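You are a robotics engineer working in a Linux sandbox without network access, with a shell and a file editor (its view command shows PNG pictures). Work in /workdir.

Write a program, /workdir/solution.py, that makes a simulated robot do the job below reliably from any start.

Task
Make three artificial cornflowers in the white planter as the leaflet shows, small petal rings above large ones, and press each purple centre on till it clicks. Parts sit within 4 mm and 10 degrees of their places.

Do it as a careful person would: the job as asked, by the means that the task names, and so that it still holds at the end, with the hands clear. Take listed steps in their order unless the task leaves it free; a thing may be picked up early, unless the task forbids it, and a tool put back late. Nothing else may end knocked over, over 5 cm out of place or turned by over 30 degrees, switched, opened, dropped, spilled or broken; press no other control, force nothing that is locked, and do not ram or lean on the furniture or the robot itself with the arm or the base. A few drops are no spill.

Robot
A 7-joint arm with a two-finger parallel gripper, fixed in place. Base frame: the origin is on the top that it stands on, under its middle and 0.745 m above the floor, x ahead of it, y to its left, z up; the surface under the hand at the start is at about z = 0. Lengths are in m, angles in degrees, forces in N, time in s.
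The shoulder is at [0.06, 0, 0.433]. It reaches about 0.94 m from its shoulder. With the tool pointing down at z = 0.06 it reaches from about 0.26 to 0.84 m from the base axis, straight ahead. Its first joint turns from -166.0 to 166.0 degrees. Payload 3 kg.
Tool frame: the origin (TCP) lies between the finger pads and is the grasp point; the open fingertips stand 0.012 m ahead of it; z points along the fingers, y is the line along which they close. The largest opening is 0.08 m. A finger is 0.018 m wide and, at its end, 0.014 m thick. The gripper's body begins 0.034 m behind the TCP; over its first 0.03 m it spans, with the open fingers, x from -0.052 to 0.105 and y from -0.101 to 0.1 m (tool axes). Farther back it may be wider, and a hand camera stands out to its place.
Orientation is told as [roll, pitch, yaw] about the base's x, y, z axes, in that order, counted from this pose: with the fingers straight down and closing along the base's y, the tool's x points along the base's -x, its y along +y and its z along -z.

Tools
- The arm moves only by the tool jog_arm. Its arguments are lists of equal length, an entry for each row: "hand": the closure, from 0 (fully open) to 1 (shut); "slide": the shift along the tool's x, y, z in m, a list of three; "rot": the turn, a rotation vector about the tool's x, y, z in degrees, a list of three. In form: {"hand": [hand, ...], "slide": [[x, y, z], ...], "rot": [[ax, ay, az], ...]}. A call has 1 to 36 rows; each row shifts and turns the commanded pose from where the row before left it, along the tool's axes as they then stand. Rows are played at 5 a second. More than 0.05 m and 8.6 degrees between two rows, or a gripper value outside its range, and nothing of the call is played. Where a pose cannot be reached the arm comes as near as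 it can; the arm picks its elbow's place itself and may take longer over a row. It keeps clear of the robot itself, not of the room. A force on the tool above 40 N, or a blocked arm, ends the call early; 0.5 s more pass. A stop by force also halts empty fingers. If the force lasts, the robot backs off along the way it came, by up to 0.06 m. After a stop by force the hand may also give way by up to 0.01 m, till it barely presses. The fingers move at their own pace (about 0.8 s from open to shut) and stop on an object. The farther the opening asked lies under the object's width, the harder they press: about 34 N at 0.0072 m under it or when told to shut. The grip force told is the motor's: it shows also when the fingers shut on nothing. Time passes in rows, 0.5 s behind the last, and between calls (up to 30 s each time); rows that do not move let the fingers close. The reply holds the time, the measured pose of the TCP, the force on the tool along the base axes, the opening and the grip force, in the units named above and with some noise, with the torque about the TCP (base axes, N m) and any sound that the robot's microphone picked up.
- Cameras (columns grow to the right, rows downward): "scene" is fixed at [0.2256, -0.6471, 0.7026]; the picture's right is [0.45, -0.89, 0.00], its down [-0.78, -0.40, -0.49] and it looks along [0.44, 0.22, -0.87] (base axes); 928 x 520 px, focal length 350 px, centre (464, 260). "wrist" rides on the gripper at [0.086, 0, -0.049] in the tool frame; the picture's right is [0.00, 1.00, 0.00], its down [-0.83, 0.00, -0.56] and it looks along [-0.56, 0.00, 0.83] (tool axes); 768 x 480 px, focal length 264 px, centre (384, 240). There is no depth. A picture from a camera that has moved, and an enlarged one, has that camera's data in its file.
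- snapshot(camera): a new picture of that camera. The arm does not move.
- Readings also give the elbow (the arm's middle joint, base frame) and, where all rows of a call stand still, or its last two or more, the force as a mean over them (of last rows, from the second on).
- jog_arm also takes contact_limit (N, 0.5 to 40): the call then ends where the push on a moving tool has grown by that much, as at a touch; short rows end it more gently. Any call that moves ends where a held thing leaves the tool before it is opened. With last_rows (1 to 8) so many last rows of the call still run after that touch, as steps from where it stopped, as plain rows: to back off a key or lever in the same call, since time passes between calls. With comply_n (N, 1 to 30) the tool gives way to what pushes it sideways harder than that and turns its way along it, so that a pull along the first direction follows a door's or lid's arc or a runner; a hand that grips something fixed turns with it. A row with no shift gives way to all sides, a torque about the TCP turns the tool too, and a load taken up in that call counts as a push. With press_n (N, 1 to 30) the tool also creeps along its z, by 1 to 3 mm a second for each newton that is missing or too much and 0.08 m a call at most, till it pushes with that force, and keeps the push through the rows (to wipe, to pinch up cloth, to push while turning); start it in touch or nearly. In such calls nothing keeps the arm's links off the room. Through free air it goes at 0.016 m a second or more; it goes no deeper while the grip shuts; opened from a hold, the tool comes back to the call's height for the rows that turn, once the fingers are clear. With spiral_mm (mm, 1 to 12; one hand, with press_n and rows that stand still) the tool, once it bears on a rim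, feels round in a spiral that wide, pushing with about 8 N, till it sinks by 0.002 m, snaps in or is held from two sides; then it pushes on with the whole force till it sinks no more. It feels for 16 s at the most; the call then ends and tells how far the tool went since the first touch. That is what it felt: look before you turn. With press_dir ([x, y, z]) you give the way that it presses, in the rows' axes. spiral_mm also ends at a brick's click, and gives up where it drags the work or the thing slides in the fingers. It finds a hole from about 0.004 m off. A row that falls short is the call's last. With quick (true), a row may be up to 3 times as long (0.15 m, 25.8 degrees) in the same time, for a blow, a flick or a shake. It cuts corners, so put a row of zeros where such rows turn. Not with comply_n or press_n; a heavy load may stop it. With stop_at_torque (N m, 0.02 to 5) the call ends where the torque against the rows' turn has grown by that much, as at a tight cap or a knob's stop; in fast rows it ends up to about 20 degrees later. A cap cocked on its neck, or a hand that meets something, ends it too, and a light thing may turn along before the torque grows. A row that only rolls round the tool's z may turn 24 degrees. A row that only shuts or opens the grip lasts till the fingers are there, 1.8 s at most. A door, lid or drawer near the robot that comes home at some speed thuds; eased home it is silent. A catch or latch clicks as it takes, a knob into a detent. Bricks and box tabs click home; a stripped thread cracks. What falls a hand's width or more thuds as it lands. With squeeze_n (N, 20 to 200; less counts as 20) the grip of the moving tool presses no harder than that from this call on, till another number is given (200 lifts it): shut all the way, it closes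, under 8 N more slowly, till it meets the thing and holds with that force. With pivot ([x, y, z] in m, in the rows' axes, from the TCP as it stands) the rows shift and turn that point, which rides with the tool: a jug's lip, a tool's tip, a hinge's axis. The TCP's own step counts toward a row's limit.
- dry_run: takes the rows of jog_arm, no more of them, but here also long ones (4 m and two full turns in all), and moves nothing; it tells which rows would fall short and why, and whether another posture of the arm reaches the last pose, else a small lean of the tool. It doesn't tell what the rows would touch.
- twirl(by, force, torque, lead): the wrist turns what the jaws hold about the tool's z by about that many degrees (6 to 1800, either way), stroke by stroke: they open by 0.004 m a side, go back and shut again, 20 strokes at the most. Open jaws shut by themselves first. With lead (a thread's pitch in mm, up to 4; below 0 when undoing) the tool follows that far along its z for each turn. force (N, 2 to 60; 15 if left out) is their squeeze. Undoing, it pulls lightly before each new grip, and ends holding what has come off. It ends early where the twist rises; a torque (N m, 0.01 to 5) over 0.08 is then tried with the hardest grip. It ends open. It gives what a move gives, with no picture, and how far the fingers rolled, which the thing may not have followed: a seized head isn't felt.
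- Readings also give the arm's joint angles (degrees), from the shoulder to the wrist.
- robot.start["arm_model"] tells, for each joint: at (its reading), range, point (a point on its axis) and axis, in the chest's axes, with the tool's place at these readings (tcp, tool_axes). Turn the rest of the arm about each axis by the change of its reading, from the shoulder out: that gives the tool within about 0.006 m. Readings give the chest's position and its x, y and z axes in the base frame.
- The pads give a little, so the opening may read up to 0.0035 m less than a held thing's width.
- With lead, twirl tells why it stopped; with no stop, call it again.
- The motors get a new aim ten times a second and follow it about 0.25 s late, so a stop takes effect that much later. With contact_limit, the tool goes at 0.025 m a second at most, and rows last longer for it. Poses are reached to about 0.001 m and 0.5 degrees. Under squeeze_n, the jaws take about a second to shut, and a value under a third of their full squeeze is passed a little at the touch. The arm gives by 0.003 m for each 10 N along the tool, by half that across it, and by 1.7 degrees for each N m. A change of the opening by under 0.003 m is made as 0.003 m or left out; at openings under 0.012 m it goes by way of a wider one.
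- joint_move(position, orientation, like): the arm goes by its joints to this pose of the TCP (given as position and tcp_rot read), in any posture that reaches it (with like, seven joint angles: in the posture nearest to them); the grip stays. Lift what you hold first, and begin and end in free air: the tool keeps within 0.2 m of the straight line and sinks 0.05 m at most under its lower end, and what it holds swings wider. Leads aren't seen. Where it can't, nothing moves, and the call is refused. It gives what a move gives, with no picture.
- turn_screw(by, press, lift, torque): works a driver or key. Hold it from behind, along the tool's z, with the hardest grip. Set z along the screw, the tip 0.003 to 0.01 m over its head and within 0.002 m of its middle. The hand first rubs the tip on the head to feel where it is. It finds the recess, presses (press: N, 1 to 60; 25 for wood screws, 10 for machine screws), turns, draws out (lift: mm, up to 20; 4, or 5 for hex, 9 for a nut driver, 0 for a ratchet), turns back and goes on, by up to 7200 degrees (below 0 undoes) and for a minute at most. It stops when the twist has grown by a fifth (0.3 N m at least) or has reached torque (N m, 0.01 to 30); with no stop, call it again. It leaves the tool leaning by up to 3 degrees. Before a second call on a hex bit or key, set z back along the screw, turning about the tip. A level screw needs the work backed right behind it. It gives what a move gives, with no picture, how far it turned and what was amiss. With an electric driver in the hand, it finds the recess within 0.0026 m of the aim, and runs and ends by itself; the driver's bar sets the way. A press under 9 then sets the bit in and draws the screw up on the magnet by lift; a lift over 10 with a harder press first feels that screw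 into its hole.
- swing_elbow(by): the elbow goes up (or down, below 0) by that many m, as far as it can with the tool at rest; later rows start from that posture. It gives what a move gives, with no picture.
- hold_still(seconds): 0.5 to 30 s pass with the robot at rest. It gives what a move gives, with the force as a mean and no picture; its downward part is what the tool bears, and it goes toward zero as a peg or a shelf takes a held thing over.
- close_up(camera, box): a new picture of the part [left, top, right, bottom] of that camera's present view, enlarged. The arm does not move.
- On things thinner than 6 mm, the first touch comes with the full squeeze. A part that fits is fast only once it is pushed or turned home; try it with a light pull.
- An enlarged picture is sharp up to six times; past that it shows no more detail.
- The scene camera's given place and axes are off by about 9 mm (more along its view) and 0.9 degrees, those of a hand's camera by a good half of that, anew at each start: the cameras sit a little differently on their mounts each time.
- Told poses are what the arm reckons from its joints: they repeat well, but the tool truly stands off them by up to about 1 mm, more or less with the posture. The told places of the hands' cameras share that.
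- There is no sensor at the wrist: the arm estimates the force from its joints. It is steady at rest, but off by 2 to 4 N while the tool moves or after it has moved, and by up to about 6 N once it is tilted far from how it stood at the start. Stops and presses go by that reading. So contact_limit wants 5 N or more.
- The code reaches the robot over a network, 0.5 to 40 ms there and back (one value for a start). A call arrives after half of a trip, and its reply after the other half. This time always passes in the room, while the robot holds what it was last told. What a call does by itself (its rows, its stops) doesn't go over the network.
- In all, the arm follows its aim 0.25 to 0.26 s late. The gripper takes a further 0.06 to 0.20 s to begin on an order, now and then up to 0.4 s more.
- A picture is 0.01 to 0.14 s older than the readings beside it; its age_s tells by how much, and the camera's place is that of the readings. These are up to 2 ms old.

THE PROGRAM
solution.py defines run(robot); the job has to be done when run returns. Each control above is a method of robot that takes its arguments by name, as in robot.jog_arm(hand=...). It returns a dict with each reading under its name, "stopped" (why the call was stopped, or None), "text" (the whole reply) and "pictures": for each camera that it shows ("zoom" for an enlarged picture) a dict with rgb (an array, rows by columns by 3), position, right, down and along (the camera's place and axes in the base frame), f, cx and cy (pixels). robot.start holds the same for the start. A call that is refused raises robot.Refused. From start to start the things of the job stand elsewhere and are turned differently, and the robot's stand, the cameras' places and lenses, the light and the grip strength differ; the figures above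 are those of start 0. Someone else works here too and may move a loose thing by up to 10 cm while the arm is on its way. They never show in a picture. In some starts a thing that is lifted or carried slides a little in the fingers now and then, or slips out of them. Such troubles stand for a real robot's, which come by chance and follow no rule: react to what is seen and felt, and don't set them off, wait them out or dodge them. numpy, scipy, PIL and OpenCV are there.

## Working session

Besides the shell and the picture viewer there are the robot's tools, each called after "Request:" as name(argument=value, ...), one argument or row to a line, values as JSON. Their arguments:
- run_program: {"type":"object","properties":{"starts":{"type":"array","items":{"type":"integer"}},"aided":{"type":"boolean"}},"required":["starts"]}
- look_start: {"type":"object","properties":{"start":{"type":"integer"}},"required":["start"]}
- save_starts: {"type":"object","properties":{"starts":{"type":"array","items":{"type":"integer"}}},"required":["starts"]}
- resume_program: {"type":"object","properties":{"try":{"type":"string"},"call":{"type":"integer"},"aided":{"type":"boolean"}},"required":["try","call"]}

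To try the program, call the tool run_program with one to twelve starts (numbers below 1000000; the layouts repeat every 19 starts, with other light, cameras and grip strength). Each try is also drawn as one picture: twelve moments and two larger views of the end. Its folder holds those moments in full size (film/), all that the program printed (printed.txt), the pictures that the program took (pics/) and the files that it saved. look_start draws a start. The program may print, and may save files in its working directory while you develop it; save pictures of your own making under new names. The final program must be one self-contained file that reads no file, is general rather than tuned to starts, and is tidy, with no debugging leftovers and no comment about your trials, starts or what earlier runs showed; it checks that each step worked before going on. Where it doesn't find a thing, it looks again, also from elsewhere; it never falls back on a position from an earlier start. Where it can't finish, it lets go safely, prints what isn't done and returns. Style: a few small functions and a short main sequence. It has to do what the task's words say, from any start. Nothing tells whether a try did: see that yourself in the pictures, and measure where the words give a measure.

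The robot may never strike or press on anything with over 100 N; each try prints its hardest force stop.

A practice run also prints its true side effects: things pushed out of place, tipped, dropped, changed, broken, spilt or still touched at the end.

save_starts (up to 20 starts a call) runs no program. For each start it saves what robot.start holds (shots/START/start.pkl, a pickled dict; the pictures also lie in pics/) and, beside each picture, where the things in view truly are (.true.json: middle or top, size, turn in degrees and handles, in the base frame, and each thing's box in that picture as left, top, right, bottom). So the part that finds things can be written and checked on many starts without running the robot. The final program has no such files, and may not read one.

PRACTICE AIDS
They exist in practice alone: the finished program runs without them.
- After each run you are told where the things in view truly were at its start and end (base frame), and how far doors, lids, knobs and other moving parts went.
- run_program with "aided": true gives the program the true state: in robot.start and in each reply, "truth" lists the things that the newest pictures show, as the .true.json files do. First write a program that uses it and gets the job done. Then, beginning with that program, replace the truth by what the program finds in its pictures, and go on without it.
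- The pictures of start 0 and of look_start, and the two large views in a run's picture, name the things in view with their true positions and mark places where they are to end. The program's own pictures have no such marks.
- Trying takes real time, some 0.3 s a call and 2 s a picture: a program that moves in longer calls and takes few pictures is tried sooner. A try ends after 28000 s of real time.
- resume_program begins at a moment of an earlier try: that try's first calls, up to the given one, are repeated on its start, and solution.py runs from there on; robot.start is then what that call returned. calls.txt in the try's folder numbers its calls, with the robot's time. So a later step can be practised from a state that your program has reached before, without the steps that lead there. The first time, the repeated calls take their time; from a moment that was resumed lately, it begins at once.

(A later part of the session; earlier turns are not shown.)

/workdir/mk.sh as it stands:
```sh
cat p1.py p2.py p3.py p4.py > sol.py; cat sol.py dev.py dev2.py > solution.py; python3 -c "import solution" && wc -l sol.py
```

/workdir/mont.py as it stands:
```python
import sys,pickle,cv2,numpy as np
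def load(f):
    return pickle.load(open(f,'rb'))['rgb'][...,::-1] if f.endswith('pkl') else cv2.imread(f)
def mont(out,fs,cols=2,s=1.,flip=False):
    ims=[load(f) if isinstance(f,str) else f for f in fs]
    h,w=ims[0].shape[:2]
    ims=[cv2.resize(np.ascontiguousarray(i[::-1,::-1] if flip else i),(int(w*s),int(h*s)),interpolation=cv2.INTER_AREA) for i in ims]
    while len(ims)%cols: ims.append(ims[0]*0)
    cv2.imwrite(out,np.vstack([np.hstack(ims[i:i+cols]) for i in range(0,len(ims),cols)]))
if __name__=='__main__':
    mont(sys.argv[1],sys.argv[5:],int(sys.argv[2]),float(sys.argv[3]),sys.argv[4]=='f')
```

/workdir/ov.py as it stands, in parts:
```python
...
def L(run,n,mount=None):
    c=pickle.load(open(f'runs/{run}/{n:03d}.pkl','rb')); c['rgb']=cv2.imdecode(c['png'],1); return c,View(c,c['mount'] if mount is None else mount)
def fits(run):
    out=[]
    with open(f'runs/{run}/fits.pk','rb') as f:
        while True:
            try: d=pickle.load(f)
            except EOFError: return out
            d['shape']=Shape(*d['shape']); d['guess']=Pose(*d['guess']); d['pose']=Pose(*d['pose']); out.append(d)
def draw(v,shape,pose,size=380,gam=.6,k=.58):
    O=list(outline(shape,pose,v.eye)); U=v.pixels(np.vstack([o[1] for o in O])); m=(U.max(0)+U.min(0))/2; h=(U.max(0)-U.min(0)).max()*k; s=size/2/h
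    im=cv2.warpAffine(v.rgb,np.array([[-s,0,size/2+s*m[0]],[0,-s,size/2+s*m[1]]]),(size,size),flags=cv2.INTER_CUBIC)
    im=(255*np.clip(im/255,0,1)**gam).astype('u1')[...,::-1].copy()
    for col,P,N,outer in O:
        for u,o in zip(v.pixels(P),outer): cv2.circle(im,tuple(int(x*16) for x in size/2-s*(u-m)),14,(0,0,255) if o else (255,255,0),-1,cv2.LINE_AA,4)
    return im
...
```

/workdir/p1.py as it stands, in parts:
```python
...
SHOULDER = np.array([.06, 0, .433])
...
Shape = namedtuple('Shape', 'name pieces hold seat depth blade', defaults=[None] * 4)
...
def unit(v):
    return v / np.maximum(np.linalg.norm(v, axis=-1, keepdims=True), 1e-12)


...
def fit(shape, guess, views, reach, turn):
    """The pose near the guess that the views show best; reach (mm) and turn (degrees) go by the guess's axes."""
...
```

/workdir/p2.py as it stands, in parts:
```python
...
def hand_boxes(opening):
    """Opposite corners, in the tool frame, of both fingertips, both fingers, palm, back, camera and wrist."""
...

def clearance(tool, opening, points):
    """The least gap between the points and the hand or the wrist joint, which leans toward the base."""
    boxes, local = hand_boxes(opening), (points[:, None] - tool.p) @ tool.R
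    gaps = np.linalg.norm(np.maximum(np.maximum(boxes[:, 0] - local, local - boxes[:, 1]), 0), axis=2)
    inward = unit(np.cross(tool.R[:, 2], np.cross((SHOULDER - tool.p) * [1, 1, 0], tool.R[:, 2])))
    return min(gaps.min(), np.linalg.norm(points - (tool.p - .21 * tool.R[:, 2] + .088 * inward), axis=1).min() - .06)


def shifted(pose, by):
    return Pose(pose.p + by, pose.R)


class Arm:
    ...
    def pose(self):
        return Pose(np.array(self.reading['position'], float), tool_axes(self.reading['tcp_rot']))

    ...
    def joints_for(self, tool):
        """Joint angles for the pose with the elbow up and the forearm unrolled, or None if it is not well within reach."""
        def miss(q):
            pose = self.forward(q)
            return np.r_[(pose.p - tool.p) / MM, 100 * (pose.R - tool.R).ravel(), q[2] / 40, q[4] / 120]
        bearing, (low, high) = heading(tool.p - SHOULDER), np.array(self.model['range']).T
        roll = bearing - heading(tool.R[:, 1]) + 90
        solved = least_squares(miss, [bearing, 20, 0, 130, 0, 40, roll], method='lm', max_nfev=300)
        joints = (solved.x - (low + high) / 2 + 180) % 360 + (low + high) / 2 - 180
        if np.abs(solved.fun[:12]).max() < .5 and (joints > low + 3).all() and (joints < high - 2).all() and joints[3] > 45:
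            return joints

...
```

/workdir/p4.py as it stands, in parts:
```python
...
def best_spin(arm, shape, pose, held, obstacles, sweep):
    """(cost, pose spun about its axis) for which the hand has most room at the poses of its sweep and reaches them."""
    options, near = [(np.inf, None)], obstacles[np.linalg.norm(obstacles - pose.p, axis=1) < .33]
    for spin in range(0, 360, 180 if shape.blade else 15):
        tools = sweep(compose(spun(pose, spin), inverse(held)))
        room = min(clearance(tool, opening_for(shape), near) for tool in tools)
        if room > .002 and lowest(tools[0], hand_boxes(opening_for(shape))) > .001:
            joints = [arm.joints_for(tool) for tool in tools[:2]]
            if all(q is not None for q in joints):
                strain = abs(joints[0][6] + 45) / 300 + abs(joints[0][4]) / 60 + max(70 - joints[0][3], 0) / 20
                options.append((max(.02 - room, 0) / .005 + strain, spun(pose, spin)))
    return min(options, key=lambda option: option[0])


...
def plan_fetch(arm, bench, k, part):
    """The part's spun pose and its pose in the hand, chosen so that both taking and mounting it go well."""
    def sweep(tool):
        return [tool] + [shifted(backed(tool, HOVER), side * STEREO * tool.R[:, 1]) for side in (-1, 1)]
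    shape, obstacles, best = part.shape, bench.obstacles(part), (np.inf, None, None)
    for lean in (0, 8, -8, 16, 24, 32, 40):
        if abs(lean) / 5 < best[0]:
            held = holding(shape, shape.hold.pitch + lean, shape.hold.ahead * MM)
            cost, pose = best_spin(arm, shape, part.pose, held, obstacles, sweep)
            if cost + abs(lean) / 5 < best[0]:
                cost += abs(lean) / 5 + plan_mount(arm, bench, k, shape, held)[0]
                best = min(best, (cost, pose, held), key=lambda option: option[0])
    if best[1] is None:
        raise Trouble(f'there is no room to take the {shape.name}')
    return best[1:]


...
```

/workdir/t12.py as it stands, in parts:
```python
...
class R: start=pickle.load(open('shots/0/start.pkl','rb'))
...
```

```bash
cd /workdir && python3 - <<'E'
s=open('p2.py').read()
a=s.index("def clearance"); b=s.index("def shifted")
s=s[:a]+'''def wrist_of(tool):
    """Where the wrist joint is: behind the hand and to the side of the base."""
    z = tool.R[:, 2]
    return tool.p - .21 * z + .088 * unit(np.cross(z, np.cross((SHOULDER - tool.p) * [1, 1, 0], z)))


def clearance(tool, opening, points):
    """The least gap between the points and the hand or the wrist joint."""
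    boxes, local = hand_boxes(opening), (points[:, None] - tool.p) @ tool.R
    gaps = np.linalg.norm(np.maximum(np.maximum(boxes[:, 0] - local, local - boxes[:, 1]), 0), axis=2)
    return min(gaps.min(), np.linalg.norm(points - wrist_of(tool), axis=1).min() - .06)


'''+s[b:]
s=s.replace("""q[2] / 40, q[4] / 120]
""","""q[2] / 40, q[4] / 120]
        if np.linalg.norm(wrist_of(tool) - SHOULDER) > .73:
            return None
""").replace("joints[3] > 45","joints[3] > 35")
open('p2.py','w').write(s)
s=open('p4.py').read()
s=s.replace("abs(lean) / 5","abs(lean) / 4").replace("max(70 - joints[0][3], 0) / 20","max(55 - joints[0][3], 0) / 10").replace("max(.02 - room, 0) / .005","max(.018 - room, 0) / .005")
open('p4.py','w').write(s)
E
bash mk.sh; python3 t12.py | tail -6
```

```text
850 sol.py
2 pink bud ring [ 0. -0. 20.] [-29.  70.   0.  66.   0.  44. -50.] 0.026 | [ 0.  0. 16.] [-40.  26.  -0. 122.  -0.  32. -56.] 0.0 0.8
0 small blue ring [ 0. -0. 56.] [-31.  59.   0.  91.   0.  30. -87.] 0.008 | [0. 0. 1.] [-45.   5.  -0. 157.  -0.  18. -46.] 0.0 1.3
1 small yellow ring [  0.  -8. -23.] [-25.  85.   0.  42.   1.  45.  -3.] 0.033 | [  0.  -8. -44.] [-42.   9.  -0. 146.  -1.  17.   3.] 0.2 1.6
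0 centre [-0. -0. 16.] [-37.  67.   0.  74.   0.  39. -54.] 0.008 | [0. 0. 1.] [-45.   4.  -0. 157.  -0.  19. -46.] 0.0 1.2
1 centre [  0.  -8. -11.] [-35.  77.   1.  56.   4.  40. -27.] 0.035 | [  0.  -8. -44.] [-42.   7.  -0. 146.  -1.  18.   3.] 0.2 2.0
2 centre [  0.  32. 137.] [ -30.   89.   -3.   43.  -15.   17. -154.] 0.049 | [  0.  32. -44.] [-41.  41.   0.  91.   2.  80.   3.] 0.2 1.4
```

Request:
run_program(
  starts=[22,28],
  aided=true,
)

```text
start 22: the program crashed; ended at 90 s after 69 calls; force stops 0; side effects: none; picture: runs/013_start22/film.png
truly, at the start (base frame, m): flower planter middle [0.43, -0.326, 0.029], turned 3.0 degrees; short flower stem middle [0.142, -0.252, 0.073], turned 3.0 degrees; leaf pair middle [0.09, -0.325, 0.024], turned 11.0 degrees; flower cup middle [0.078, -0.446, 0.033], turned 3.0 degrees; large blue petal ring middle [0.766, -0.252, 0.015], turned 0.0 degrees; small blue petal ring middle [0.629, -0.34, 0.016], turned 0.0 degrees; long flower stem middle [0.215, -0.25, 0.091], turned 3.0 degrees; leaf pair middle [0.202, -0.318, 0.024], turned -3.0 degrees; flower cup middle [0.153, -0.441, 0.033], turned 3.0 degrees; large yellow petal ring middle [0.656, -0.252, 0.015], turned 0.0 degrees; small yellow petal ring middle [0.781, -0.34, 0.016], turned 0.0 degrees; short flower stem middle [0.067, -0.256, 0.073], turned 3.0 degrees; leaf pair middle [0.149, -0.376, 0.024], turned 6.0 degrees; flower cup middle [0.228, -0.437, 0.033], turned 3.0 degrees; pink bud ring middle [0.705, -0.36, 0.02], turned 0.0 degrees; flower centre middle [0.63, -0.435, 0.017], turned 0.0 degrees
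truly, at the end (base frame, m): flower planter middle [0.43, -0.326, 0.029], turned 3.0 degrees; short flower stem middle [0.142, -0.252, 0.073], turned 3.0 degrees; leaf pair middle [0.09, -0.325, 0.024], turned 11.0 degrees; flower cup middle [0.078, -0.446, 0.033], turned 3.0 degrees; large blue petal ring middle [0.766, -0.252, 0.015], turned 0.0 degrees; small blue petal ring middle [0.629, -0.34, 0.016], turned 0.0 degrees; long flower stem middle [0.215, -0.25, 0.091], turned 3.0 degrees; leaf pair middle [0.202, -0.318, 0.024], turned -3.0 degrees; flower cup middle [0.153, -0.441, 0.033], turned 3.0 degrees; large yellow petal ring middle [0.656, -0.252, 0.015], turned 0.0 degrees; small yellow petal ring middle [0.781, -0.34, 0.016], turned 0.0 degrees; short flower stem middle [0.067, -0.256, 0.073], turned 3.0 degrees; leaf pair middle [0.149, -0.376, 0.024], turned 6.0 degrees; flower cup middle [0.228, -0.437, 0.033], turned 3.0 degrees; pink bud ring middle [0.705, -0.36, 0.02], turned 0.0 degrees; flower centre middle [0.63, -0.435, 0.017], turned 0.0 degrees
                                                                                                                                                                                                                                                                                                                                                                                                                                                                                                                                                                                                                                                                                                                                                                                                                                                                                                                                                                                                                                                                                                                                                                                                                       
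Traceback (most recent call last):
  File "solution.py", line 905, in run
    try: _run(robot)
         ~~~~^^^^^^^
  File "solution.py", line 847, in run
    add_part(arm, bench, k, shape)
    ~~~~~~~~^^^^^^^^^^^^^^^^^^^^^^
  File "solution.py", line 894, in g
    r = f(*a)
  File "solution.py", line 824, in add_part
    fetch(arm, bench, k, shape)
    ~~~~~^^^^^^^^^^^^^^^^^^^^^^
  File "solution.py", line 894, in g
    r = f(*a)
  File "solution.py", line 719, in fetch
    found = arm.measure(shape, guess, [10, 10, 2], turn_reach(shape))
  File "solution.py", line 445, in measure
    return fit(shape, guess, views, reach, turn)
  File "solution.py", line 884, in fit
    _pk.dump(dict(shape=tuple(shape), guess=tuple(guess), n=[v.n for v in views], reach=reach, turn=turn, pose=tuple(f.pose), score=f.score), open('fits.pk', 'ab'))
    ~~~~~~~~^^^^^^^^^^^^^^^^^^^^^^^^^^^^^^^^^^^^^^^^^^^^^^^^^^^^^^^^^^^^^^^^^^^^^^^^^^^^^^^^^^^^^^^^^^^^^^^^^^^^^^^^^^^^^^^^^^^^^^^^^^^^^^^^^^^^^^^^^^^^^^^^^^^^^^^^
_pickle.PicklingError: Can't pickle <class '<run_path>.Hold'>: import of module '<run_path>' failed

start 28: the program crashed; ended at 90 s after 69 calls; force stops 0; side effects: none; picture: runs/013_start28/film.png
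truly, at the start (base frame, m): flower planter middle [0.421, -0.309, 0.029], turned 1.0 degrees; short flower stem middle [0.135, -0.245, 0.073], turned 0.0 degrees; leaf pair middle [0.079, -0.315, 0.024], turned 8.0 degrees; flower cup middle [0.06, -0.435, 0.033], turned 0.0 degrees; large blue petal ring middle [0.766, -0.252, 0.015], turned 0.0 degrees; small blue petal ring middle [0.629, -0.34, 0.016], turned 0.0 degrees; long flower stem middle [0.208, -0.247, 0.091], turned 0.0 degrees; leaf pair middle [0.191, -0.315, 0.024], turned -6.0 degrees; flower cup middle [0.135, -0.435, 0.033], turned 0.0 degrees; large yellow petal ring middle [0.656, -0.252, 0.015], turned 0.0 degrees; small yellow petal ring middle [0.781, -0.34, 0.016], turned 0.0 degrees; short flower stem middle [0.06, -0.245, 0.073], turned 0.0 degrees; leaf pair middle [0.135, -0.37, 0.024], turned 3.0 degrees; flower cup middle [0.21, -0.435, 0.033], turned 0.0 degrees; pink bud ring middle [0.706, -0.36, 0.02], turned 0.0 degrees; flower centre middle [0.63, -0.435, 0.017], turned 0.0 degrees
truly, at the end (base frame, m): flower planter middle [0.421, -0.309, 0.029], turned 1.0 degrees; short flower stem middle [0.135, -0.245, 0.073], turned 0.0 degrees; leaf pair middle [0.079, -0.315, 0.024], turned 8.0 degrees; flower cup middle [0.06, -0.435, 0.033], turned 0.0 degrees; large blue petal ring middle [0.766, -0.252, 0.015], turned 0.0 degrees; small blue petal ring middle [0.629, -0.34, 0.016], turned 0.0 degrees; long flower stem middle [0.208, -0.247, 0.091], turned 0.0 degrees; leaf pair middle [0.191, -0.315, 0.024], turned -6.0 degrees; flower cup middle [0.135, -0.435, 0.033], turned 0.0 degrees; large yellow petal ring middle [0.656, -0.252, 0.015], turned 0.0 degrees; small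 yellow petal ring middle [0.781, -0.34, 0.016], turned 0.0 degrees; short flower stem middle [0.06, -0.245, 0.073], turned 0.0 degrees; leaf pair middle [0.135, -0.37, 0.024], turned 3.0 degrees; flower cup middle [0.21, -0.435, 0.033], turned 0.0 degrees; pink bud ring middle [0.706, -0.36, 0.02], turned 0.0 degrees; flower centre middle [0.63, -0.435, 0.017], turned 0.0 degrees
                                                                                                                                                                                                                                                                                                                                                                                                                                                                                                                                                                                                                                                                                                                                                                                                                                                                                                                                                                                                                                                                                                                                                                                                                       
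Traceback (most recent call last):
  File "solution.py", line 905, in run
    try: _run(robot)
         ~~~~^^^^^^^
  File "solution.py", line 847, in run
    add_part(arm, bench, k, shape)
    ~~~~~~~~^^^^^^^^^^^^^^^^^^^^^^
  File "solution.py", line 894, in g
    r = f(*a)
  File "solution.py", line 824, in add_part
    fetch(arm, bench, k, shape)
    ~~~~~^^^^^^^^^^^^^^^^^^^^^^
  File "solution.py", line 894, in g
    r = f(*a)
  File "solution.py", line 719, in fetch
    found = arm.measure(shape, guess, [10, 10, 2], turn_reach(shape))
  File "solution.py", line 445, in measure
    return fit(shape, guess, views, reach, turn)
  File "solution.py", line 884, in fit
    _pk.dump(dict(shape=tuple(shape), guess=tuple(guess), n=[v.n for v in views], reach=reach, turn=turn, pose=tuple(f.pose), score=f.score), open('fits.pk', 'ab'))
    ~~~~~~~~^^^^^^^^^^^^^^^^^^^^^^^^^^^^^^^^^^^^^^^^^^^^^^^^^^^^^^^^^^^^^^^^^^^^^^^^^^^^^^^^^^^^^^^^^^^^^^^^^^^^^^^^^^^^^^^^^^^^^^^^^^^^^^^^^^^^^^^^^^^^^^^^^^^^^^^^
_pickle.PicklingError: Can't pickle <class '<run_path>.Hold'>: import of module '<run_path>' failed
```

```bash
cd /workdir && sed -i 's/shape=tuple(shape), guess/shape=tuple(shape._replace(hold=shape.hold and tuple(shape.hold))), guess/' dev.py && bash mk.sh
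```

```text
850 sol.py
```

Request:
run_program(
  starts=[22,28],
  aided=true,
)

```text
start 22: the program ran to its end; ended at 1136 s after 841 calls; force stops 0; side effects: fl heart1 is still touched; picture: runs/014_start22/film.png
truly, at the start (base frame, m): flower planter middle [0.43, -0.326, 0.029], turned 3.0 degrees; short flower stem middle [0.142, -0.252, 0.073], turned 3.0 degrees; leaf pair middle [0.09, -0.325, 0.024], turned 11.0 degrees; flower cup middle [0.078, -0.446, 0.033], turned 3.0 degrees; large blue petal ring middle [0.766, -0.252, 0.015], turned 0.0 degrees; small blue petal ring middle [0.629, -0.34, 0.016], turned 0.0 degrees; long flower stem middle [0.215, -0.25, 0.091], turned 3.0 degrees; leaf pair middle [0.202, -0.318, 0.024], turned -3.0 degrees; flower cup middle [0.153, -0.441, 0.033], turned 3.0 degrees; large yellow petal ring middle [0.656, -0.252, 0.015], turned 0.0 degrees; small yellow petal ring middle [0.781, -0.34, 0.016], turned 0.0 degrees; short flower stem middle [0.067, -0.256, 0.073], turned 3.0 degrees; leaf pair middle [0.149, -0.376, 0.024], turned 6.0 degrees; flower cup middle [0.228, -0.437, 0.033], turned 3.0 degrees; pink bud ring middle [0.705, -0.36, 0.02], turned 0.0 degrees; flower centre middle [0.63, -0.435, 0.017], turned 0.0 degrees
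truly, at the end (base frame, m): flower planter middle [0.43, -0.326, 0.029], turned 3.0 degrees; short flower stem middle [0.338, -0.331, 0.085], turned -27.0 degrees; leaf pair middle [0.338, -0.331, 0.096], turned 28.0 degrees; flower cup middle [0.338, -0.33, 0.162], turned 33.0 degrees; large blue petal ring middle [0.338, -0.331, 0.168], turned -80.0 degrees; small blue petal ring middle [0.338, -0.331, 0.178], turned 142.0 degrees; long flower stem middle [0.43, -0.326, 0.103], turned 19.0 degrees; leaf pair middle [0.43, -0.326, 0.118], turned -12.0 degrees; flower cup middle [0.43, -0.326, 0.197], turned 48.0 degrees; large yellow petal ring middle [0.43, -0.327, 0.203], turned -68.0 degrees; small yellow petal ring middle [0.429, -0.326, 0.213], turned -12.0 degrees; short flower stem middle [0.521, -0.321, 0.085], turned 62.0 degrees; leaf pair middle [0.521, -0.322, 0.096], turned 38.0 degrees; flower cup middle [0.522, -0.321, 0.162], turned 48.0 degrees; pink bud ring middle [0.522, -0.322, 0.173], turned 14.0 degrees; flower centre middle [0.337, -0.331, 0.189], turned -19.0 degrees
 0.3377 -0.33    0.1878] d=[-0.5  0.6  0.2] tilt=0.1 s=0.31 c=0.07
Again: the flower is not where it was.
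  planter [[0.3382, -0.3305, 0.0546], [0.43, -0.326, 0.0546], [0.5221, -0.3224, 0.0544]] [0.0034 0.004  0.0014 0.0072 0.0084 0.0001]
  fit centre [199] at [ 0.3386 -0.3301  0.2574] d=[ 0.1 -0.2  0.1] tilt=0.2 s=0.49 c=0.41
  fit pin [200, 201] at [ 0.3378 -0.33    0.188 ] d=[-0.3  0.5  0.4] tilt=0.1 s=0.35 c=0.10
Again: the flower is not where it was.
  planter [[0.3381, -0.3306, 0.0546], [0.4299, -0.3261, 0.0546], [0.5221, -0.3224, 0.0544]] [0.0034 0.004  0.0014 0.0072 0.0084 0.0001]
  fit centre [204] at [ 0.339  -0.3299  0.2571] d=[ 0.1  0.  -0.5] tilt=0.2 s=0.48 c=0.36
  fit pin [205, 206] at [ 0.3378 -0.3303  0.1876] d=[-0.3  0.3 -0. ] tilt=0.2 s=0.31 c=0.09
Again: the flower is not where it was.
  planter [[0.3382, -0.3304, 0.0546], [0.4301, -0.3259, 0.0546], [0.5221, -0.3224, 0.0544]] [0.0034 0.004  0.0014 0.0072 0.0084 0.0001]
Not finished: the centre could not be put on.

start 28: the program ran to its end; ended at 1136 s after 837 calls; force stops 0; side effects: fl heart1 is still touched; picture: runs/014_start28/film.png
truly, at the start (base frame, m): flower planter middle [0.421, -0.309, 0.029], turned 1.0 degrees; short flower stem middle [0.135, -0.245, 0.073], turned 0.0 degrees; leaf pair middle [0.079, -0.315, 0.024], turned 8.0 degrees; flower cup middle [0.06, -0.435, 0.033], turned 0.0 degrees; large blue petal ring middle [0.766, -0.252, 0.015], turned 0.0 degrees; small blue petal ring middle [0.629, -0.34, 0.016], turned 0.0 degrees; long flower stem middle [0.208, -0.247, 0.091], turned 0.0 degrees; leaf pair middle [0.191, -0.315, 0.024], turned -6.0 degrees; flower cup middle [0.135, -0.435, 0.033], turned 0.0 degrees; large yellow petal ring middle [0.656, -0.252, 0.015], turned 0.0 degrees; small yellow petal ring middle [0.781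, -0.34, 0.016], turned 0.0 degrees; short flower stem middle [0.06, -0.245, 0.073], turned 0.0 degrees; leaf pair middle [0.135, -0.37, 0.024], turned 3.0 degrees; flower cup middle [0.21, -0.435, 0.033], turned 0.0 degrees; pink bud ring middle [0.706, -0.36, 0.02], turned 0.0 degrees; flower centre middle [0.63, -0.435, 0.017], turned 0.0 degrees
truly, at the end (base frame, m): flower planter middle [0.421, -0.309, 0.029], turned 1.0 degrees; short flower stem middle [0.329, -0.311, 0.085], turned -29.0 degrees; leaf pair middle [0.328, -0.311, 0.096], turned 26.0 degrees; flower cup middle [0.328, -0.311, 0.162], turned 49.0 degrees; large blue petal ring middle [0.329, -0.312, 0.168], turned -66.0 degrees; small blue petal ring middle [0.328, -0.311, 0.178], turned 148.0 degrees; long flower stem middle [0.42, -0.309, 0.103], turned 9.0 degrees; leaf pair middle [0.421, -0.309, 0.118], turned -14.0 degrees; flower cup middle [0.42, -0.309, 0.197], turned 44.0 degrees; large yellow petal ring middle [0.421, -0.31, 0.203], turned -59.0 degrees; small yellow petal ring middle [0.42, -0.309, 0.213], turned -1.0 degrees; short flower stem middle [0.512, -0.307, 0.085], turned 74.0 degrees; leaf pair middle [0.512, -0.307, 0.096], turned 36.0 degrees; flower cup middle [0.512, -0.307, 0.162], turned 53.0 degrees; pink bud ring middle [0.513, -0.307, 0.173], turned 12.0 degrees; flower centre middle [0.329, -0.311, 0.189], turned -3.0 degrees
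6  0.1877] d=[-1.3  0.3 -0.6] tilt=0.1 s=0.34 c=0.09
Again: the flower is not where it was.
  planter [[0.3288, -0.311, 0.0553], [0.4206, -0.309, 0.0555], [0.5126, -0.307, 0.0556]] [-0.0018  0.0001  0.0083 -0.002  -0.0024 -0.0002]
  fit centre [199] at [ 0.329  -0.3104  0.2587] d=[0.1 0.1 0.1] tilt=0.4 s=0.56 c=0.41
  fit pin [200, 201] at [ 0.3278 -0.3107  0.1876] d=[-1.1  0.3 -0.7] tilt=0.1 s=0.35 c=0.09
Again: the flower is not where it was.
  planter [[0.3291, -0.3108, 0.0553], [0.4208, -0.3089, 0.0555], [0.5128, -0.3069, 0.0556]] [-0.0018  0.0001  0.0083 -0.002  -0.0024 -0.0002]
  fit centre [204] at [ 0.3293 -0.3108  0.2586] d=[ 0.2 -0.1 -0.3] tilt=0.3 s=0.55 c=0.42
  fit pin [205, 206] at [ 0.3288 -0.3105  0.1894] d=[-0.3  0.3  1.1] tilt=0.1 s=0.27 c=0.08
Again: the flower is not where it was.
  planter [[0.329, -0.3109, 0.0553], [0.4207, -0.3089, 0.0555], [0.5127, -0.3068, 0.0556]] [-0.0018  0.0001  0.0083 -0.002  -0.0024 -0.0002]
Not finished: the centre could not be put on.
```

```bash
cd /workdir && cat > pr.sh <<'E'
sed -e 's/ j=\[[^]]*\]//' -e 's/np.float64//g' -e 's/ at \[[^]]*\]//' -e "s/'stopped: //" -e 's/  */ /g' runs/$1/printed.txt | grep -v '^ *$' | cut -c1-${2:-150}
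E
bash pr.sh 014_start22 130 | head -175
```

```text
 planter [[0.338, -0.3303, 0.0546], [0.43, -0.3257, 0.0546], [0.522, -0.3212, 0.0544]] [0.0034 0.004 0.0014 0.0072 0.0084 0.0001]
 survey 19s [('large yellow ring', [0.655, -0.252, 0.008]), ('large blue ring', [0.765, -0.252, 0.008]), ('leaf pair', [0.091, -0.
== 1 long stem t=64.3
 fit long stem [27, 28] d=[-0.3 0.1 0.2] tilt=2.4 s=0.64 c=0.65
 got 1s t=104.8 p=[0.2137, -0.2521, 0.1748] r=[-2.5, -35.4, 124.4] w=0.0055 
 fit long stem [29] d=[-0.7 -0.6 0.8] tilt=0.3 s=0.72 c=0.65
 fit socket [30, 31] d=[ 0.6 -0.3 0.8] tilt=0.0 s=0.96 c=0.99
 fit long stem [32] d=[-0. 0.1 -0. ] tilt=0.5 s=0.77 c=0.71
 ! t=131.4 p=[0.4314, -0.3272, 0.1569] r=[0.3, -35.0, 137.7] w=0.0055 ['stopped in row 27: F']
 fit long stem [33] d=[ 0.7 -0.2 0.4] tilt=0.3 s=0.62 c=0.53
 put 1s t=134.7 p=[0.4314, -0.3273, 0.1569] r=[0.3, -35.0, 137.7] w=0.0173 
 fit stem tip [34, 35] d=[ 2.4 -0.3 -0.3] tilt=0.8 s=0.94 c=1.00
== 2 short stem t=140.2
 fit short stem [36, 37] d=[0.4 0.1 0.2] tilt=0.1 s=0.61 c=0.61
 got 1s t=167.4 p=[0.0681, -0.2557, 0.1411] r=[0.5, -34.9, 76.7] w=0.0053 
 fit short stem [38] d=[-1.3 -0.5 0. ] tilt=0.8 s=0.73 c=0.68
 fit socket [39, 40] d=[-0.4 0.3 -0.3] tilt=0.0 s=0.95 c=0.97
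 fit short stem [41] d=[-0.6 0. 0.5] tilt=0.2 s=0.77 c=0.75
 ! t=197.3 p=[0.5219, -0.3212, 0.1231] r=[0.2, -35.7, 137.4] w=0.0053 ['stopped in row 27: F']
 fit short stem [42] d=[ 0.4 -0.1 -0.2] tilt=0.3 s=0.50 c=0.46
 put 1s t=200.6 p=[0.5219, -0.3213, 0.1231] r=[0.2, -35.7, 137.4] w=0.0173 
 fit stem tip [43, 44] d=[-0.7 0.2 0.1] tilt=0.4 s=0.88 c=0.83
== 0 short stem t=206.5
 fit short stem [45, 46] d=[-0. -0.4 0.2] tilt=0.0 s=0.62 c=0.62
 got 1s t=233.8 p=[0.1429, -0.2513, 0.1409] r=[0.1, -35.0, 106.1] w=0.0053 
 fit short stem [47] d=[-0.4 -1.1 -0. ] tilt=0.4 s=0.66 c=0.44
 fit socket [48, 49] d=[ 0.2 -0.2 0.1] tilt=0.0 s=0.93 c=0.88
 fit short stem [50] d=[-0.1 0.5 0.1] tilt=0.2 s=0.70 c=0.57
 fit short stem [51] d=[-0.1 0.6 -0. ] tilt=0.4 s=0.44 c=0.25
 put 1s t=264.6 p=[0.3382, -0.3303, 0.122] r=[0.0, -35.5, 78.1] w=0.0173 
 fit stem tip [52, 53] d=[ 0.7 0.1 -0.3] tilt=0.1 s=0.93 c=0.98
== 0 leaf pair t=270.5
 fit leaf pair [54, 55] d=[ 0.6 0.1 -0.4] tilt=0.2 s=0.78 c=0.63
 got 0s t=296.8 p=[0.0908, -0.3239, 0.0558] r=[0.0, -0.2, 11.3] w=0.0118 
 fit leaf pair [56] d=[0.1 0.1 1.1] tilt=0.4 s=0.48 c=0.21
 fit stem tip [57, 58] d=[ 0.6 0.2 -0.5] tilt=0.0 s=0.74 c=0.40
 fit leaf pair [59] d=[ 0. 0.2 -0.2] tilt=0.2 s=0.49 c=0.20
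 fit leaf pair [60] d=[ 0. -0.1 -0.2] tilt=0.4 s=0.42 c=0.15
 put 1s t=323.8 p=[0.3378, -0.3307, 0.1309] r=[-0.5, 0.2, 27.9] w=0.024 
 fit leaf pair [61, 62] d=[ 0.2 -0. -0.8] tilt=0.6 s=0.57 c=0.27
== 1 leaf pair t=329.5
 fit leaf pair [63, 64] d=[ 0.4 -0.1 0.1] tilt=0.2 s=0.78 c=0.63
 got 0s t=356.7 p=[0.2032, -0.3179, 0.0567] r=[0.0, -0.2, -2.7] w=0.0118 
 fit leaf pair [65] d=[-0.1 0.4 0.1] tilt=0.5 s=0.48 c=0.20
 fit stem tip [66, 67] d=[-0.2 -0. -0.2] tilt=0.2 s=0.84 c=0.70
 fit leaf pair [68] d=[ 0.2 0.1 -0.2] tilt=0.3 s=0.47 c=0.24
 fit leaf pair [69] d=[ 0.3 -0. -0.5] tilt=0.5 s=0.41 c=0.17
 put 1s t=382.0 p=[0.4292, -0.3256, 0.1681] r=[0.2, -0.5, -12.4] w=0.0238 
 fit leaf pair [70, 71] d=[ 0.7 -0.2 -0.9] tilt=0.4 s=0.52 c=0.19
== 2 leaf pair t=387.3
 fit leaf pair [72, 73] d=[ 0.5 0.3 -0.1] tilt=0.2 s=0.79 c=0.63
 got 0s t=415.5 p=[0.1505, -0.3757, 0.0563] r=[-0.2, -0.3, 6.5] w=0.0118 
 fit leaf pair [74] d=[-0. 0.2 0.4] tilt=0.3 s=0.49 c=0.25
 fit stem tip [75, 76] d=[-0.1 0.1 0. ] tilt=0.3 s=0.83 c=0.73
 fit leaf pair [77] d=[ 0. -0.1 -0.4] tilt=0.7 s=0.51 c=0.26
 fit leaf pair [78] d=[ 0.1 -0.1 0.2] tilt=0.3 s=0.45 c=0.23
 put 1s t=443.2 p=[0.5219, -0.321, 0.1346] r=[-0.5, -1.1, 38.0] w=0.0238 
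 fit leaf pair [79, 80] d=[ 0.1 0. -1. ] tilt=0.3 s=0.61 c=0.38
== 0 cup t=448.7
 fit cup [81, 82] d=[0.3 0.4 0.2] tilt=0.1 s=0.76 c=0.52
 got 1s t=477.1 p=[0.0791, -0.445, 0.0746] r=[-0.1, 0.0, -38.8] w=0.0048 
 fit cup [83] d=[0.2 0.3 0.1] tilt=0.2 s=0.55 c=0.23
 fit stem tip [84, 85] d=[ 0.5 0.2 -0. ] tilt=0.2 s=0.67 c=0.20
 fit cup [86] d=[ 0.1 0.2 -0.1] tilt=0.1 s=0.54 c=0.24
 fit cup [87] d=[0.1 0.1 0. ] tilt=0.0 s=0.54 c=0.21
 put 1s t=501.2 p=[0.3378, -0.3306, 0.1754] r=[0.0, 0.1, -12.1] w=0.0168 
 fit cup [88, 89] d=[ 0.6 0.1 -0.6] tilt=0.2 s=0.71 c=0.43
== 1 cup t=506.3
 fit cup [90, 91] d=[ 0.4 0.7 -0.1] tilt=0.1 s=0.71 c=0.43
 got 1s t=534.9 p=[0.1539, -0.441, 0.0752] r=[-0.1, -0.1, -37.0] w=0.0048 
 fit cup [92] d=[0.3 0.5 0.1] tilt=0.3 s=0.49 c=0.10
 fit stem tip [93, 94] d=[0.1 0.1 0.2] tilt=0.1 s=0.74 c=0.38
 fit cup [95] d=[ 0.1 -0.2 0.1] tilt=0.2 s=0.53 c=0.20
 fit cup [96] d=[-0.1 0.1 0. ] tilt=0.9 s=0.52 c=0.19
 put 1s t=556.4 p=[0.4298, -0.3262, 0.2103] r=[0.5, 0.2, 3.3] w=0.0168 
 fit cup [97, 98] d=[ 0.2 -0.1 0.1] tilt=0.1 s=0.80 c=0.61
== 2 cup t=561.4
 fit cup [99, 100] d=[0.1 0.6 0.4] tilt=0.1 s=0.74 c=0.44
 got 1s t=588.1 p=[0.2282, -0.4363, 0.0762] r=[-0.1, -0.2, -8.5] w=0.0048 
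 fit cup [101] d=[ 0.5 -0.1 0.3] tilt=0.1 s=0.58 c=0.31
 fit stem tip [102, 103] d=[-0.3 -0.1 -0. ] tilt=0.3 s=0.64 c=0.23
 fit cup [104] d=[0.2 0.2 0.4] tilt=0.0 s=0.54 c=0.22
 fit cup [105] d=[ 0.1 0.1 -0.3] tilt=0.3 s=0.51 c=0.16
 put 1s t=613.0 p=[0.5218, -0.3212, 0.1755] r=[0.0, 0.1, 33.3] w=0.0168 
 fit cup [106, 107] d=[ 0.1 -0. 0. ] tilt=0.1 s=0.75 c=0.51
== 0 large blue ring t=618.5
 fit large blue ring [108, 109] d=[ 0.7 0.1 -0.1] tilt=0.4 s=0.68 c=0.42
 got 1s t=648.9 p=[0.7649, -0.2515, 0.0527] r=[-0.2, -0.5, 68.3] w=0.0547 
 fit large blue ring [110] d=[0.2 0.2 0.2] tilt=0.2 s=0.54 c=0.22
 fit pin [111, 112] d=[ 0.4 0.2 -0.5] tilt=0.1 s=0.71 c=0.36
 fit large blue ring [113] d=[ 0.1 0.3 -0.1] tilt=0.2 s=0.56 c=0.23
 fit large blue ring [114] d=[-0.2 -0. 0. ] tilt=0.3 s=0.49 c=0.23
 put 1s t=672.3 p=[0.3377, -0.3306, 0.1795] r=[0.1, 0.3, -12.0] w=0.0658 
 fit large blue ring [115, 116] d=[-2.6 -0.9 -0.1] tilt=0.7 s=0.64 c=0.37
== 1 large yellow ring t=677.8
 fit large yellow ring [117, 118] d=[ 0.3 -0.2 -0.5] tilt=0.5 s=0.67 c=0.33
 got 1s t=705.5 p=[0.6555, -0.2517, 0.0529] r=[0.1, -0.6, 71.2] w=0.0547 
 fit large yellow ring [119] d=[ 0.1 0.3 -0.1] tilt=0.3 s=0.52 c=0.14
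 fit pin [120, 121] d=[ 0.5 0.1 -0.5] tilt=0.1 s=0.79 c=0.59
 fit large yellow ring [122] d=[0.2 0.4 0.4] tilt=0.3 s=0.52 c=0.11
 fit large yellow ring [123] d=[-0.1 -0.7 -0.1] tilt=0.1 s=0.42 c=0.05
 put 1s t=729.5 p=[0.4307, -0.3261, 0.2166] r=[0.0, 0.1, 2.9] w=0.0655 
 fit large yellow ring [124, 125] d=[ 0.1 -0.1 -0.5] tilt=0.2 s=0.53 c=0.29
== 2 pink bud ring t=734.5
 fit pink bud ring [126, 127] d=[0.2 0.4 0.2] tilt=0.4 s=0.67 c=0.34
 got 1s t=764.6 p=[0.7055, -0.3599, 0.0642] r=[0.0, -0.1, 18.3] w=0.0396 
 fit pink bud ring [128] d=[ 0.6 0.3 -0.1] tilt=0.8 s=0.66 c=0.38
 fit pin [129, 130] d=[ 0.2 0.3 -0.1] tilt=0.1 s=0.76 c=0.50
 fit pink bud ring [131] d=[ 0.1 0.1 -0.2] tilt=0.2 s=0.68 c=0.39
 fit pink bud ring [132] d=[-0.6 0. 0.1] tilt=0.3 s=0.65 c=0.44
 put 1s t=790.3 p=[0.5218, -0.3216, 0.1923] r=[0.1, 0.6, 32.8] w=0.0516 
 fit pink bud ring [133, 134] d=[ 0.1 -0.2 -0.2] tilt=0.3 s=0.64 c=0.33
== 0 small blue ring t=795.6
 fit small blue ring [135, 136] d=[-0.3 -0.6 0.3] tilt=0.3 s=0.69 c=0.39
 got 1s t=827.4 p=[0.6308, -0.3395, 0.0552] r=[-0.3, -7.5, 176.9] w=0.0384 
 fit small blue ring [137] d=[ 0.8 0.5 -0. ] tilt=0.5 s=0.67 c=0.41
 fit pin [138, 139] d=[0.2 0.2 0. ] tilt=0.8 s=0.68 c=0.52
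 fit small blue ring [140] d=[ 0.2 0.3 -0.3] tilt=0.3 s=0.70 c=0.40
 fit small blue ring [141] d=[ 0.2 -0.3 0.5] tilt=0.4 s=0.57 c=0.11
 put 1s t=854.8 p=[0.337, -0.3296, 0.1928] r=[0.2, -7.3, -41.9] w=0.0504 
 fit small blue ring [142, 143] d=[ 0.4 0.1 -0.2] tilt=0.6 s=0.66 c=0.37
== 1 small yellow ring t=860.1
 fit small yellow ring [144, 145] d=[-0.5 0.6 0.9] tilt=0.3 s=0.67 c=0.31
 got 1s t=889.1 p=[0.78, -0.3386, 0.0553] r=[0.0, -8.3, -29.6] w=0.0384 
 fit small yellow ring [146] d=[ 0.5 0.7 -0.3] tilt=0.2 s=0.63 c=0.30
 fit pin [147, 148] d=[ 0.8 -0.2 -0.9] tilt=1.0 s=0.65 c=0.49
 fit small yellow ring [149] d=[ 0. -0.2 -0. ] tilt=0.3 s=0.63 c=0.28
 fit small yellow ring [150] d=[ 0. 0. -0.] tilt=0.4 s=0.56 c=0.21
 put 1s t=912.7 p=[0.429, -0.3256, 0.2266] r=[0.3, -7.6, -42.1] w=0.0504 
 fit small yellow ring [151, 152] d=[-0. 0.1 -0.4] tilt=0.2 s=0.56 c=0.27
== 0 centre t=917.8
 fit centre [153, 154] d=[0.5 0.6 1.1] tilt=0.3 s=0.57 c=0.49
 got 1s t=948.5 p=[0.6307, -0.4343, 0.0581] r=[0.1, 0.5, 6.6] w=0.0132 
 fit centre [155] d=[ 0.1 0.3 -1.6] tilt=0.2 s=0.45 c=0.17
 fit pin [156, 157] d=[ 0.1 0.3 -0. ] tilt=0.6 s=0.69 c=0.46
 fit centre [158] d=[ 0.1 0.2 -0.4] tilt=0.2 s=0.46 c=0.28
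 fit centre [159] d=[ 0.1 -0.1 -0.1] tilt=0.3 s=0.43 c=0.14
 put 1s t=971.9 p=[0.3376, -0.3306, 0.2032] r=[-0.2, 0.1, -11.9] w=0.0252 
 fit centre [160, 161] d=[-0.2 0.1 4.5] tilt=0.2 s=0.67 c=0.80
Again: the centre is not in its place.
 planter [[0.3381, -0.3306, 0.0546], [0.43, -0.3261, 0.0546], [0.5221, -0.3224, 0.0544]] [0.0034 0.004 0.0014 0.0072 0.0084 0.0001
 survey 8s [('centre', [0.781, -0.435, 0.008]), ('centre', [0.705, -0.435, 0.008])] [('yellow', 3676, [0.86, -0.251, 0.101]), ('gr
 fit centre [182, 183] d=[-0. 0.2 0.1] tilt=0.1 s=0.54 c=0.28
 got 2s t=1053.6 p=[0.7047, -0.4342, 0.0558] r=[-0.1, -8.2, -13.9] w=0.0132 
 fit centre [184] d=[ 0. 0.6 -1. ] tilt=0.1 s=0.45 c=0.40
 fit pin [185, 186] d=[-0.4 0.7 0.5] tilt=0.1 s=0.35 c=0.06
Again: the flower is not where it was.
 planter [[0.338, -0.3304, 0.0546], [0.4299, -0.3259, 0.0546], [0.5221, -0.3224, 0.0544]] [0.0034 0.004 0.0014 0.0072 0.0084 0.000
 fit centre [189] d=[0.1 0.2 0.4] tilt=0.1 s=0.48 c=0.35
 fit pin [190, 191] d=[-0.1 0.2 0.1] tilt=0.2 s=0.33 c=0.06
Again: the flower is not where it was.
 planter [[0.3383, -0.3306, 0.0546], [0.4301, -0.326, 0.0546], [0.5221, -0.3224, 0.0544]] [0.0034 0.004 0.0014 0.0072 0.0084 0.000
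 fit centre [194] d=[ 0.1 0. -0.1] tilt=0.3 s=0.46 c=0.40
 fit pin [195, 196] d=[-0.5 0.6 0.2] tilt=0.1 s=0.31 c=0.07
Again: the flower is not where it was.
 planter [[0.3382, -0.3305, 0.0546], [0.43, -0.326, 0.0546], [0.5221, -0.3224, 0.0544]] [0.0034 0.004 0.0014 0.0072 0.0084 0.0001]
 fit centre [199] d=[ 0.1 -0.2 0.1] tilt=0.2 s=0.49 c=0.41
 fit pin [200, 201] d=[-0.3 0.5 0.4] tilt=0.1 s=0.35 c=0.10
Again: the flower is not where it was.
 planter [[0.3381, -0.3306, 0.0546], [0.4299, -0.3261, 0.0546], [0.5221, -0.3224, 0.0544]] [0.0034 0.004 0.0014 0.0072 0.0084 0.00
 fit centre [204] d=[ 0.1 0. -0.5] tilt=0.2 s=0.48 c=0.36
 fit pin [205, 206] d=[-0.3 0.3 -0. ] tilt=0.2 s=0.31 c=0.09
Again: the flower is not where it was.
 planter [[0.3382, -0.3304, 0.0546], [0.4301, -0.3259, 0.0546], [0.5221, -0.3224, 0.0544]] [0.0034 0.004 0.0014 0.0072 0.0084 0.00
Not finished: the centre could not be put on.
```

```bash
cd /workdir && python3 ov.py 014_start22 153 155 158 159 160 161 115 116; bash pr.sh 014_start28 130 | grep -A12 '== 0 centre' | head -14;  bash pr.sh 014_start28 | awk '/fit/{split($0,a,"s="); if (a[2]+0<0.45) print}' | head -30; grep survey runs/014_start22/printed.txt | sed 's/.*\] \[(/[(/' | cut -c1-900
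```

```text
== 0 centre t=926.2
 fit centre [153, 154] d=[-0.4 0. 0.7] tilt=0.3 s=0.62 c=0.59
 got 1s t=955.3 p=[0.6297, -0.4352, 0.0572] r=[0.4, -0.1, 3.5] w=0.0132 
 fit centre [155] d=[ 0.1 0.1 -0.9] tilt=0.1 s=0.47 c=0.36
 fit pin [156, 157] d=[-0.5 0.3 -0.3] tilt=0.2 s=0.65 c=0.46
 fit centre [158] d=[ 0.2 0.2 -0.2] tilt=0.1 s=0.44 c=0.32
 fit centre [159] d=[ 0.1 -0.1 -0.1] tilt=0.3 s=0.52 c=0.32
 put 1s t=979.2 p=[0.3285, -0.3114, 0.2027] r=[0.0, 0.2, 1.0] w=0.0252 
 fit centre [160, 161] d=[ 0. -0.1 3.7] tilt=0.3 s=0.63 c=0.67
Again: the centre is not in its place.
 planter [[0.3289, -0.3112, 0.0553], [0.4206, -0.3092, 0.0555], [0.5126, -0.3071, 0.0556]] [-0.0018 0.0001 0.0083 -0.002 -0.0024 -
 survey 8s [('centre', [0.781, -0.435, 0.008]), ('centre', [0.705, -0.435, 0.009])] [('yellow', 3126, [0.86, -0.248, 0.092]), ('bl
 fit centre [182, 183] d=[0.5 0.5 0.6] tilt=0.1 s=0.64 c=0.66
 fit short stem [42] d=[ 0.1 0.4 -0. ] tilt=0.1 s=0.43 c=0.34
 fit leaf pair [69] d=[-0.2 -0. -0.3] tilt=0.5 s=0.41 c=0.13
 fit centre [158] d=[ 0.2 0.2 -0.2] tilt=0.1 s=0.44 c=0.32
 fit pin [185, 186] d=[-1.1 0.5 -0.2] tilt=0.1 s=0.37 c=0.09
 fit pin [190, 191] d=[-1.1 -0.3 0.2] tilt=0.1 s=0.35 c=0.09
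 fit pin [195, 196] d=[-1.3 0.3 -0.6] tilt=0.1 s=0.34 c=0.09
 fit pin [200, 201] d=[-1.1 0.3 -0.7] tilt=0.1 s=0.35 c=0.09
 fit pin [205, 206] d=[-0.3 0.3 1.1] tilt=0.1 s=0.27 c=0.08
[('yellow', 3823, [0.86, -0.251, 0.101])]
[('yellow', 3676, [0.86, -0.251, 0.101]), ('green', 65, [0.536, -0.311, 0.071])]
```

View /workdir/v/a.png

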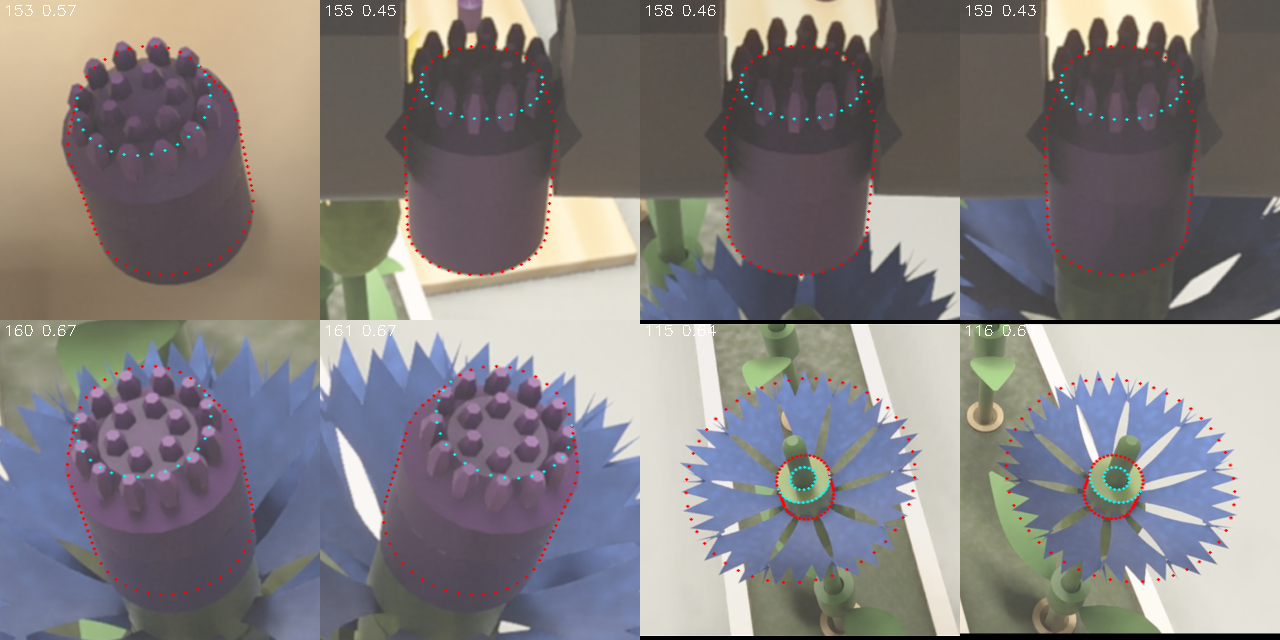

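```bash
cd /workdir && cat > t13.py <<'E'
from ov import *
ims=[]
for h in (11,12,12.5,13,13.5,14):
  for top in (None,):
    sh=Shape('c',[('purple',[(0,2.8),(0,6.95),(h,6.95),(h,6.3)]),('purple',[(h+1.5,5.6),(h+3.5,5.6),(h+3.5,0)])]); out=[]
    for run in ('014_start22','014_start28'):
        for d in fits(run):
            if d['shape'].name=='centre' and d['n'][0] in (153,160,182,155,158,159):
                V=[L(run,n)[1] for n in d['n']]; f=fit(sh,d['guess'],V,d['reach'],d['turn']); out.append(f"{(f.pose.p[2]-d['guess'].p[2])*1e3:.1f}/{f.score:.2f}")
                if h==13 and run[-1]=='2': ims.append(draw(V[0],sh,f.pose,320,k=.7))
    print(h,out)
mont('v/a.png',ims,6,.8)
E
python3 t13.py
```

```text
11 ['1.3/0.51', '-1.5/0.39', '-0.3/0.38', '0.1/0.37', '3.2/0.60', '1.7/0.48', '1.8/0.56', '-0.7/0.40', '-0.0/0.39', '0.1/0.38', '3.8/0.56', '0.5/0.56']
12 ['0.5/0.53', '-0.7/0.34', '-0.6/0.38', '0.1/0.32', '2.4/0.61', '1.1/0.52', '0.9/0.59', '-1.0/0.38', '-0.2/0.36', '1.2/0.36', '2.7/0.56', '0.5/0.58']
12.5 ['0.2/0.54', '-1.6/0.37', '-0.2/0.39', '0.3/0.33', '2.3/0.62', '0.9/0.54', '0.7/0.61', '-0.5/0.38', '0.2/0.35', '-0.2/0.40', '2.2/0.55', '0.2/0.59']
13 ['-0.1/0.55', '-1.5/0.39', '-0.3/0.40', '0.1/0.35', '2.0/0.63', '0.8/0.55', '0.6/0.61', '-0.7/0.42', '-0.0/0.39', '0.2/0.42', '1.3/0.57', '-0.1/0.59']
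13.5 ['0.1/0.56', '-1.5/0.37', '-0.5/0.39', '0.0/0.35', '1.7/0.64', '0.6/0.55', '0.4/0.62', '-1.0/0.44', '-0.2/0.43', '-0.1/0.42', '0.7/0.57', '-0.2/0.59']
14 ['-0.2/0.54', '-1.9/0.39', '-0.7/0.40', '-0.3/0.35', '1.4/0.64', '0.3/0.56', '0.4/0.60', '-1.1/0.42', '-0.3/0.41', '-0.1/0.43', '0.8/0.57', '-0.3/0.61']
```

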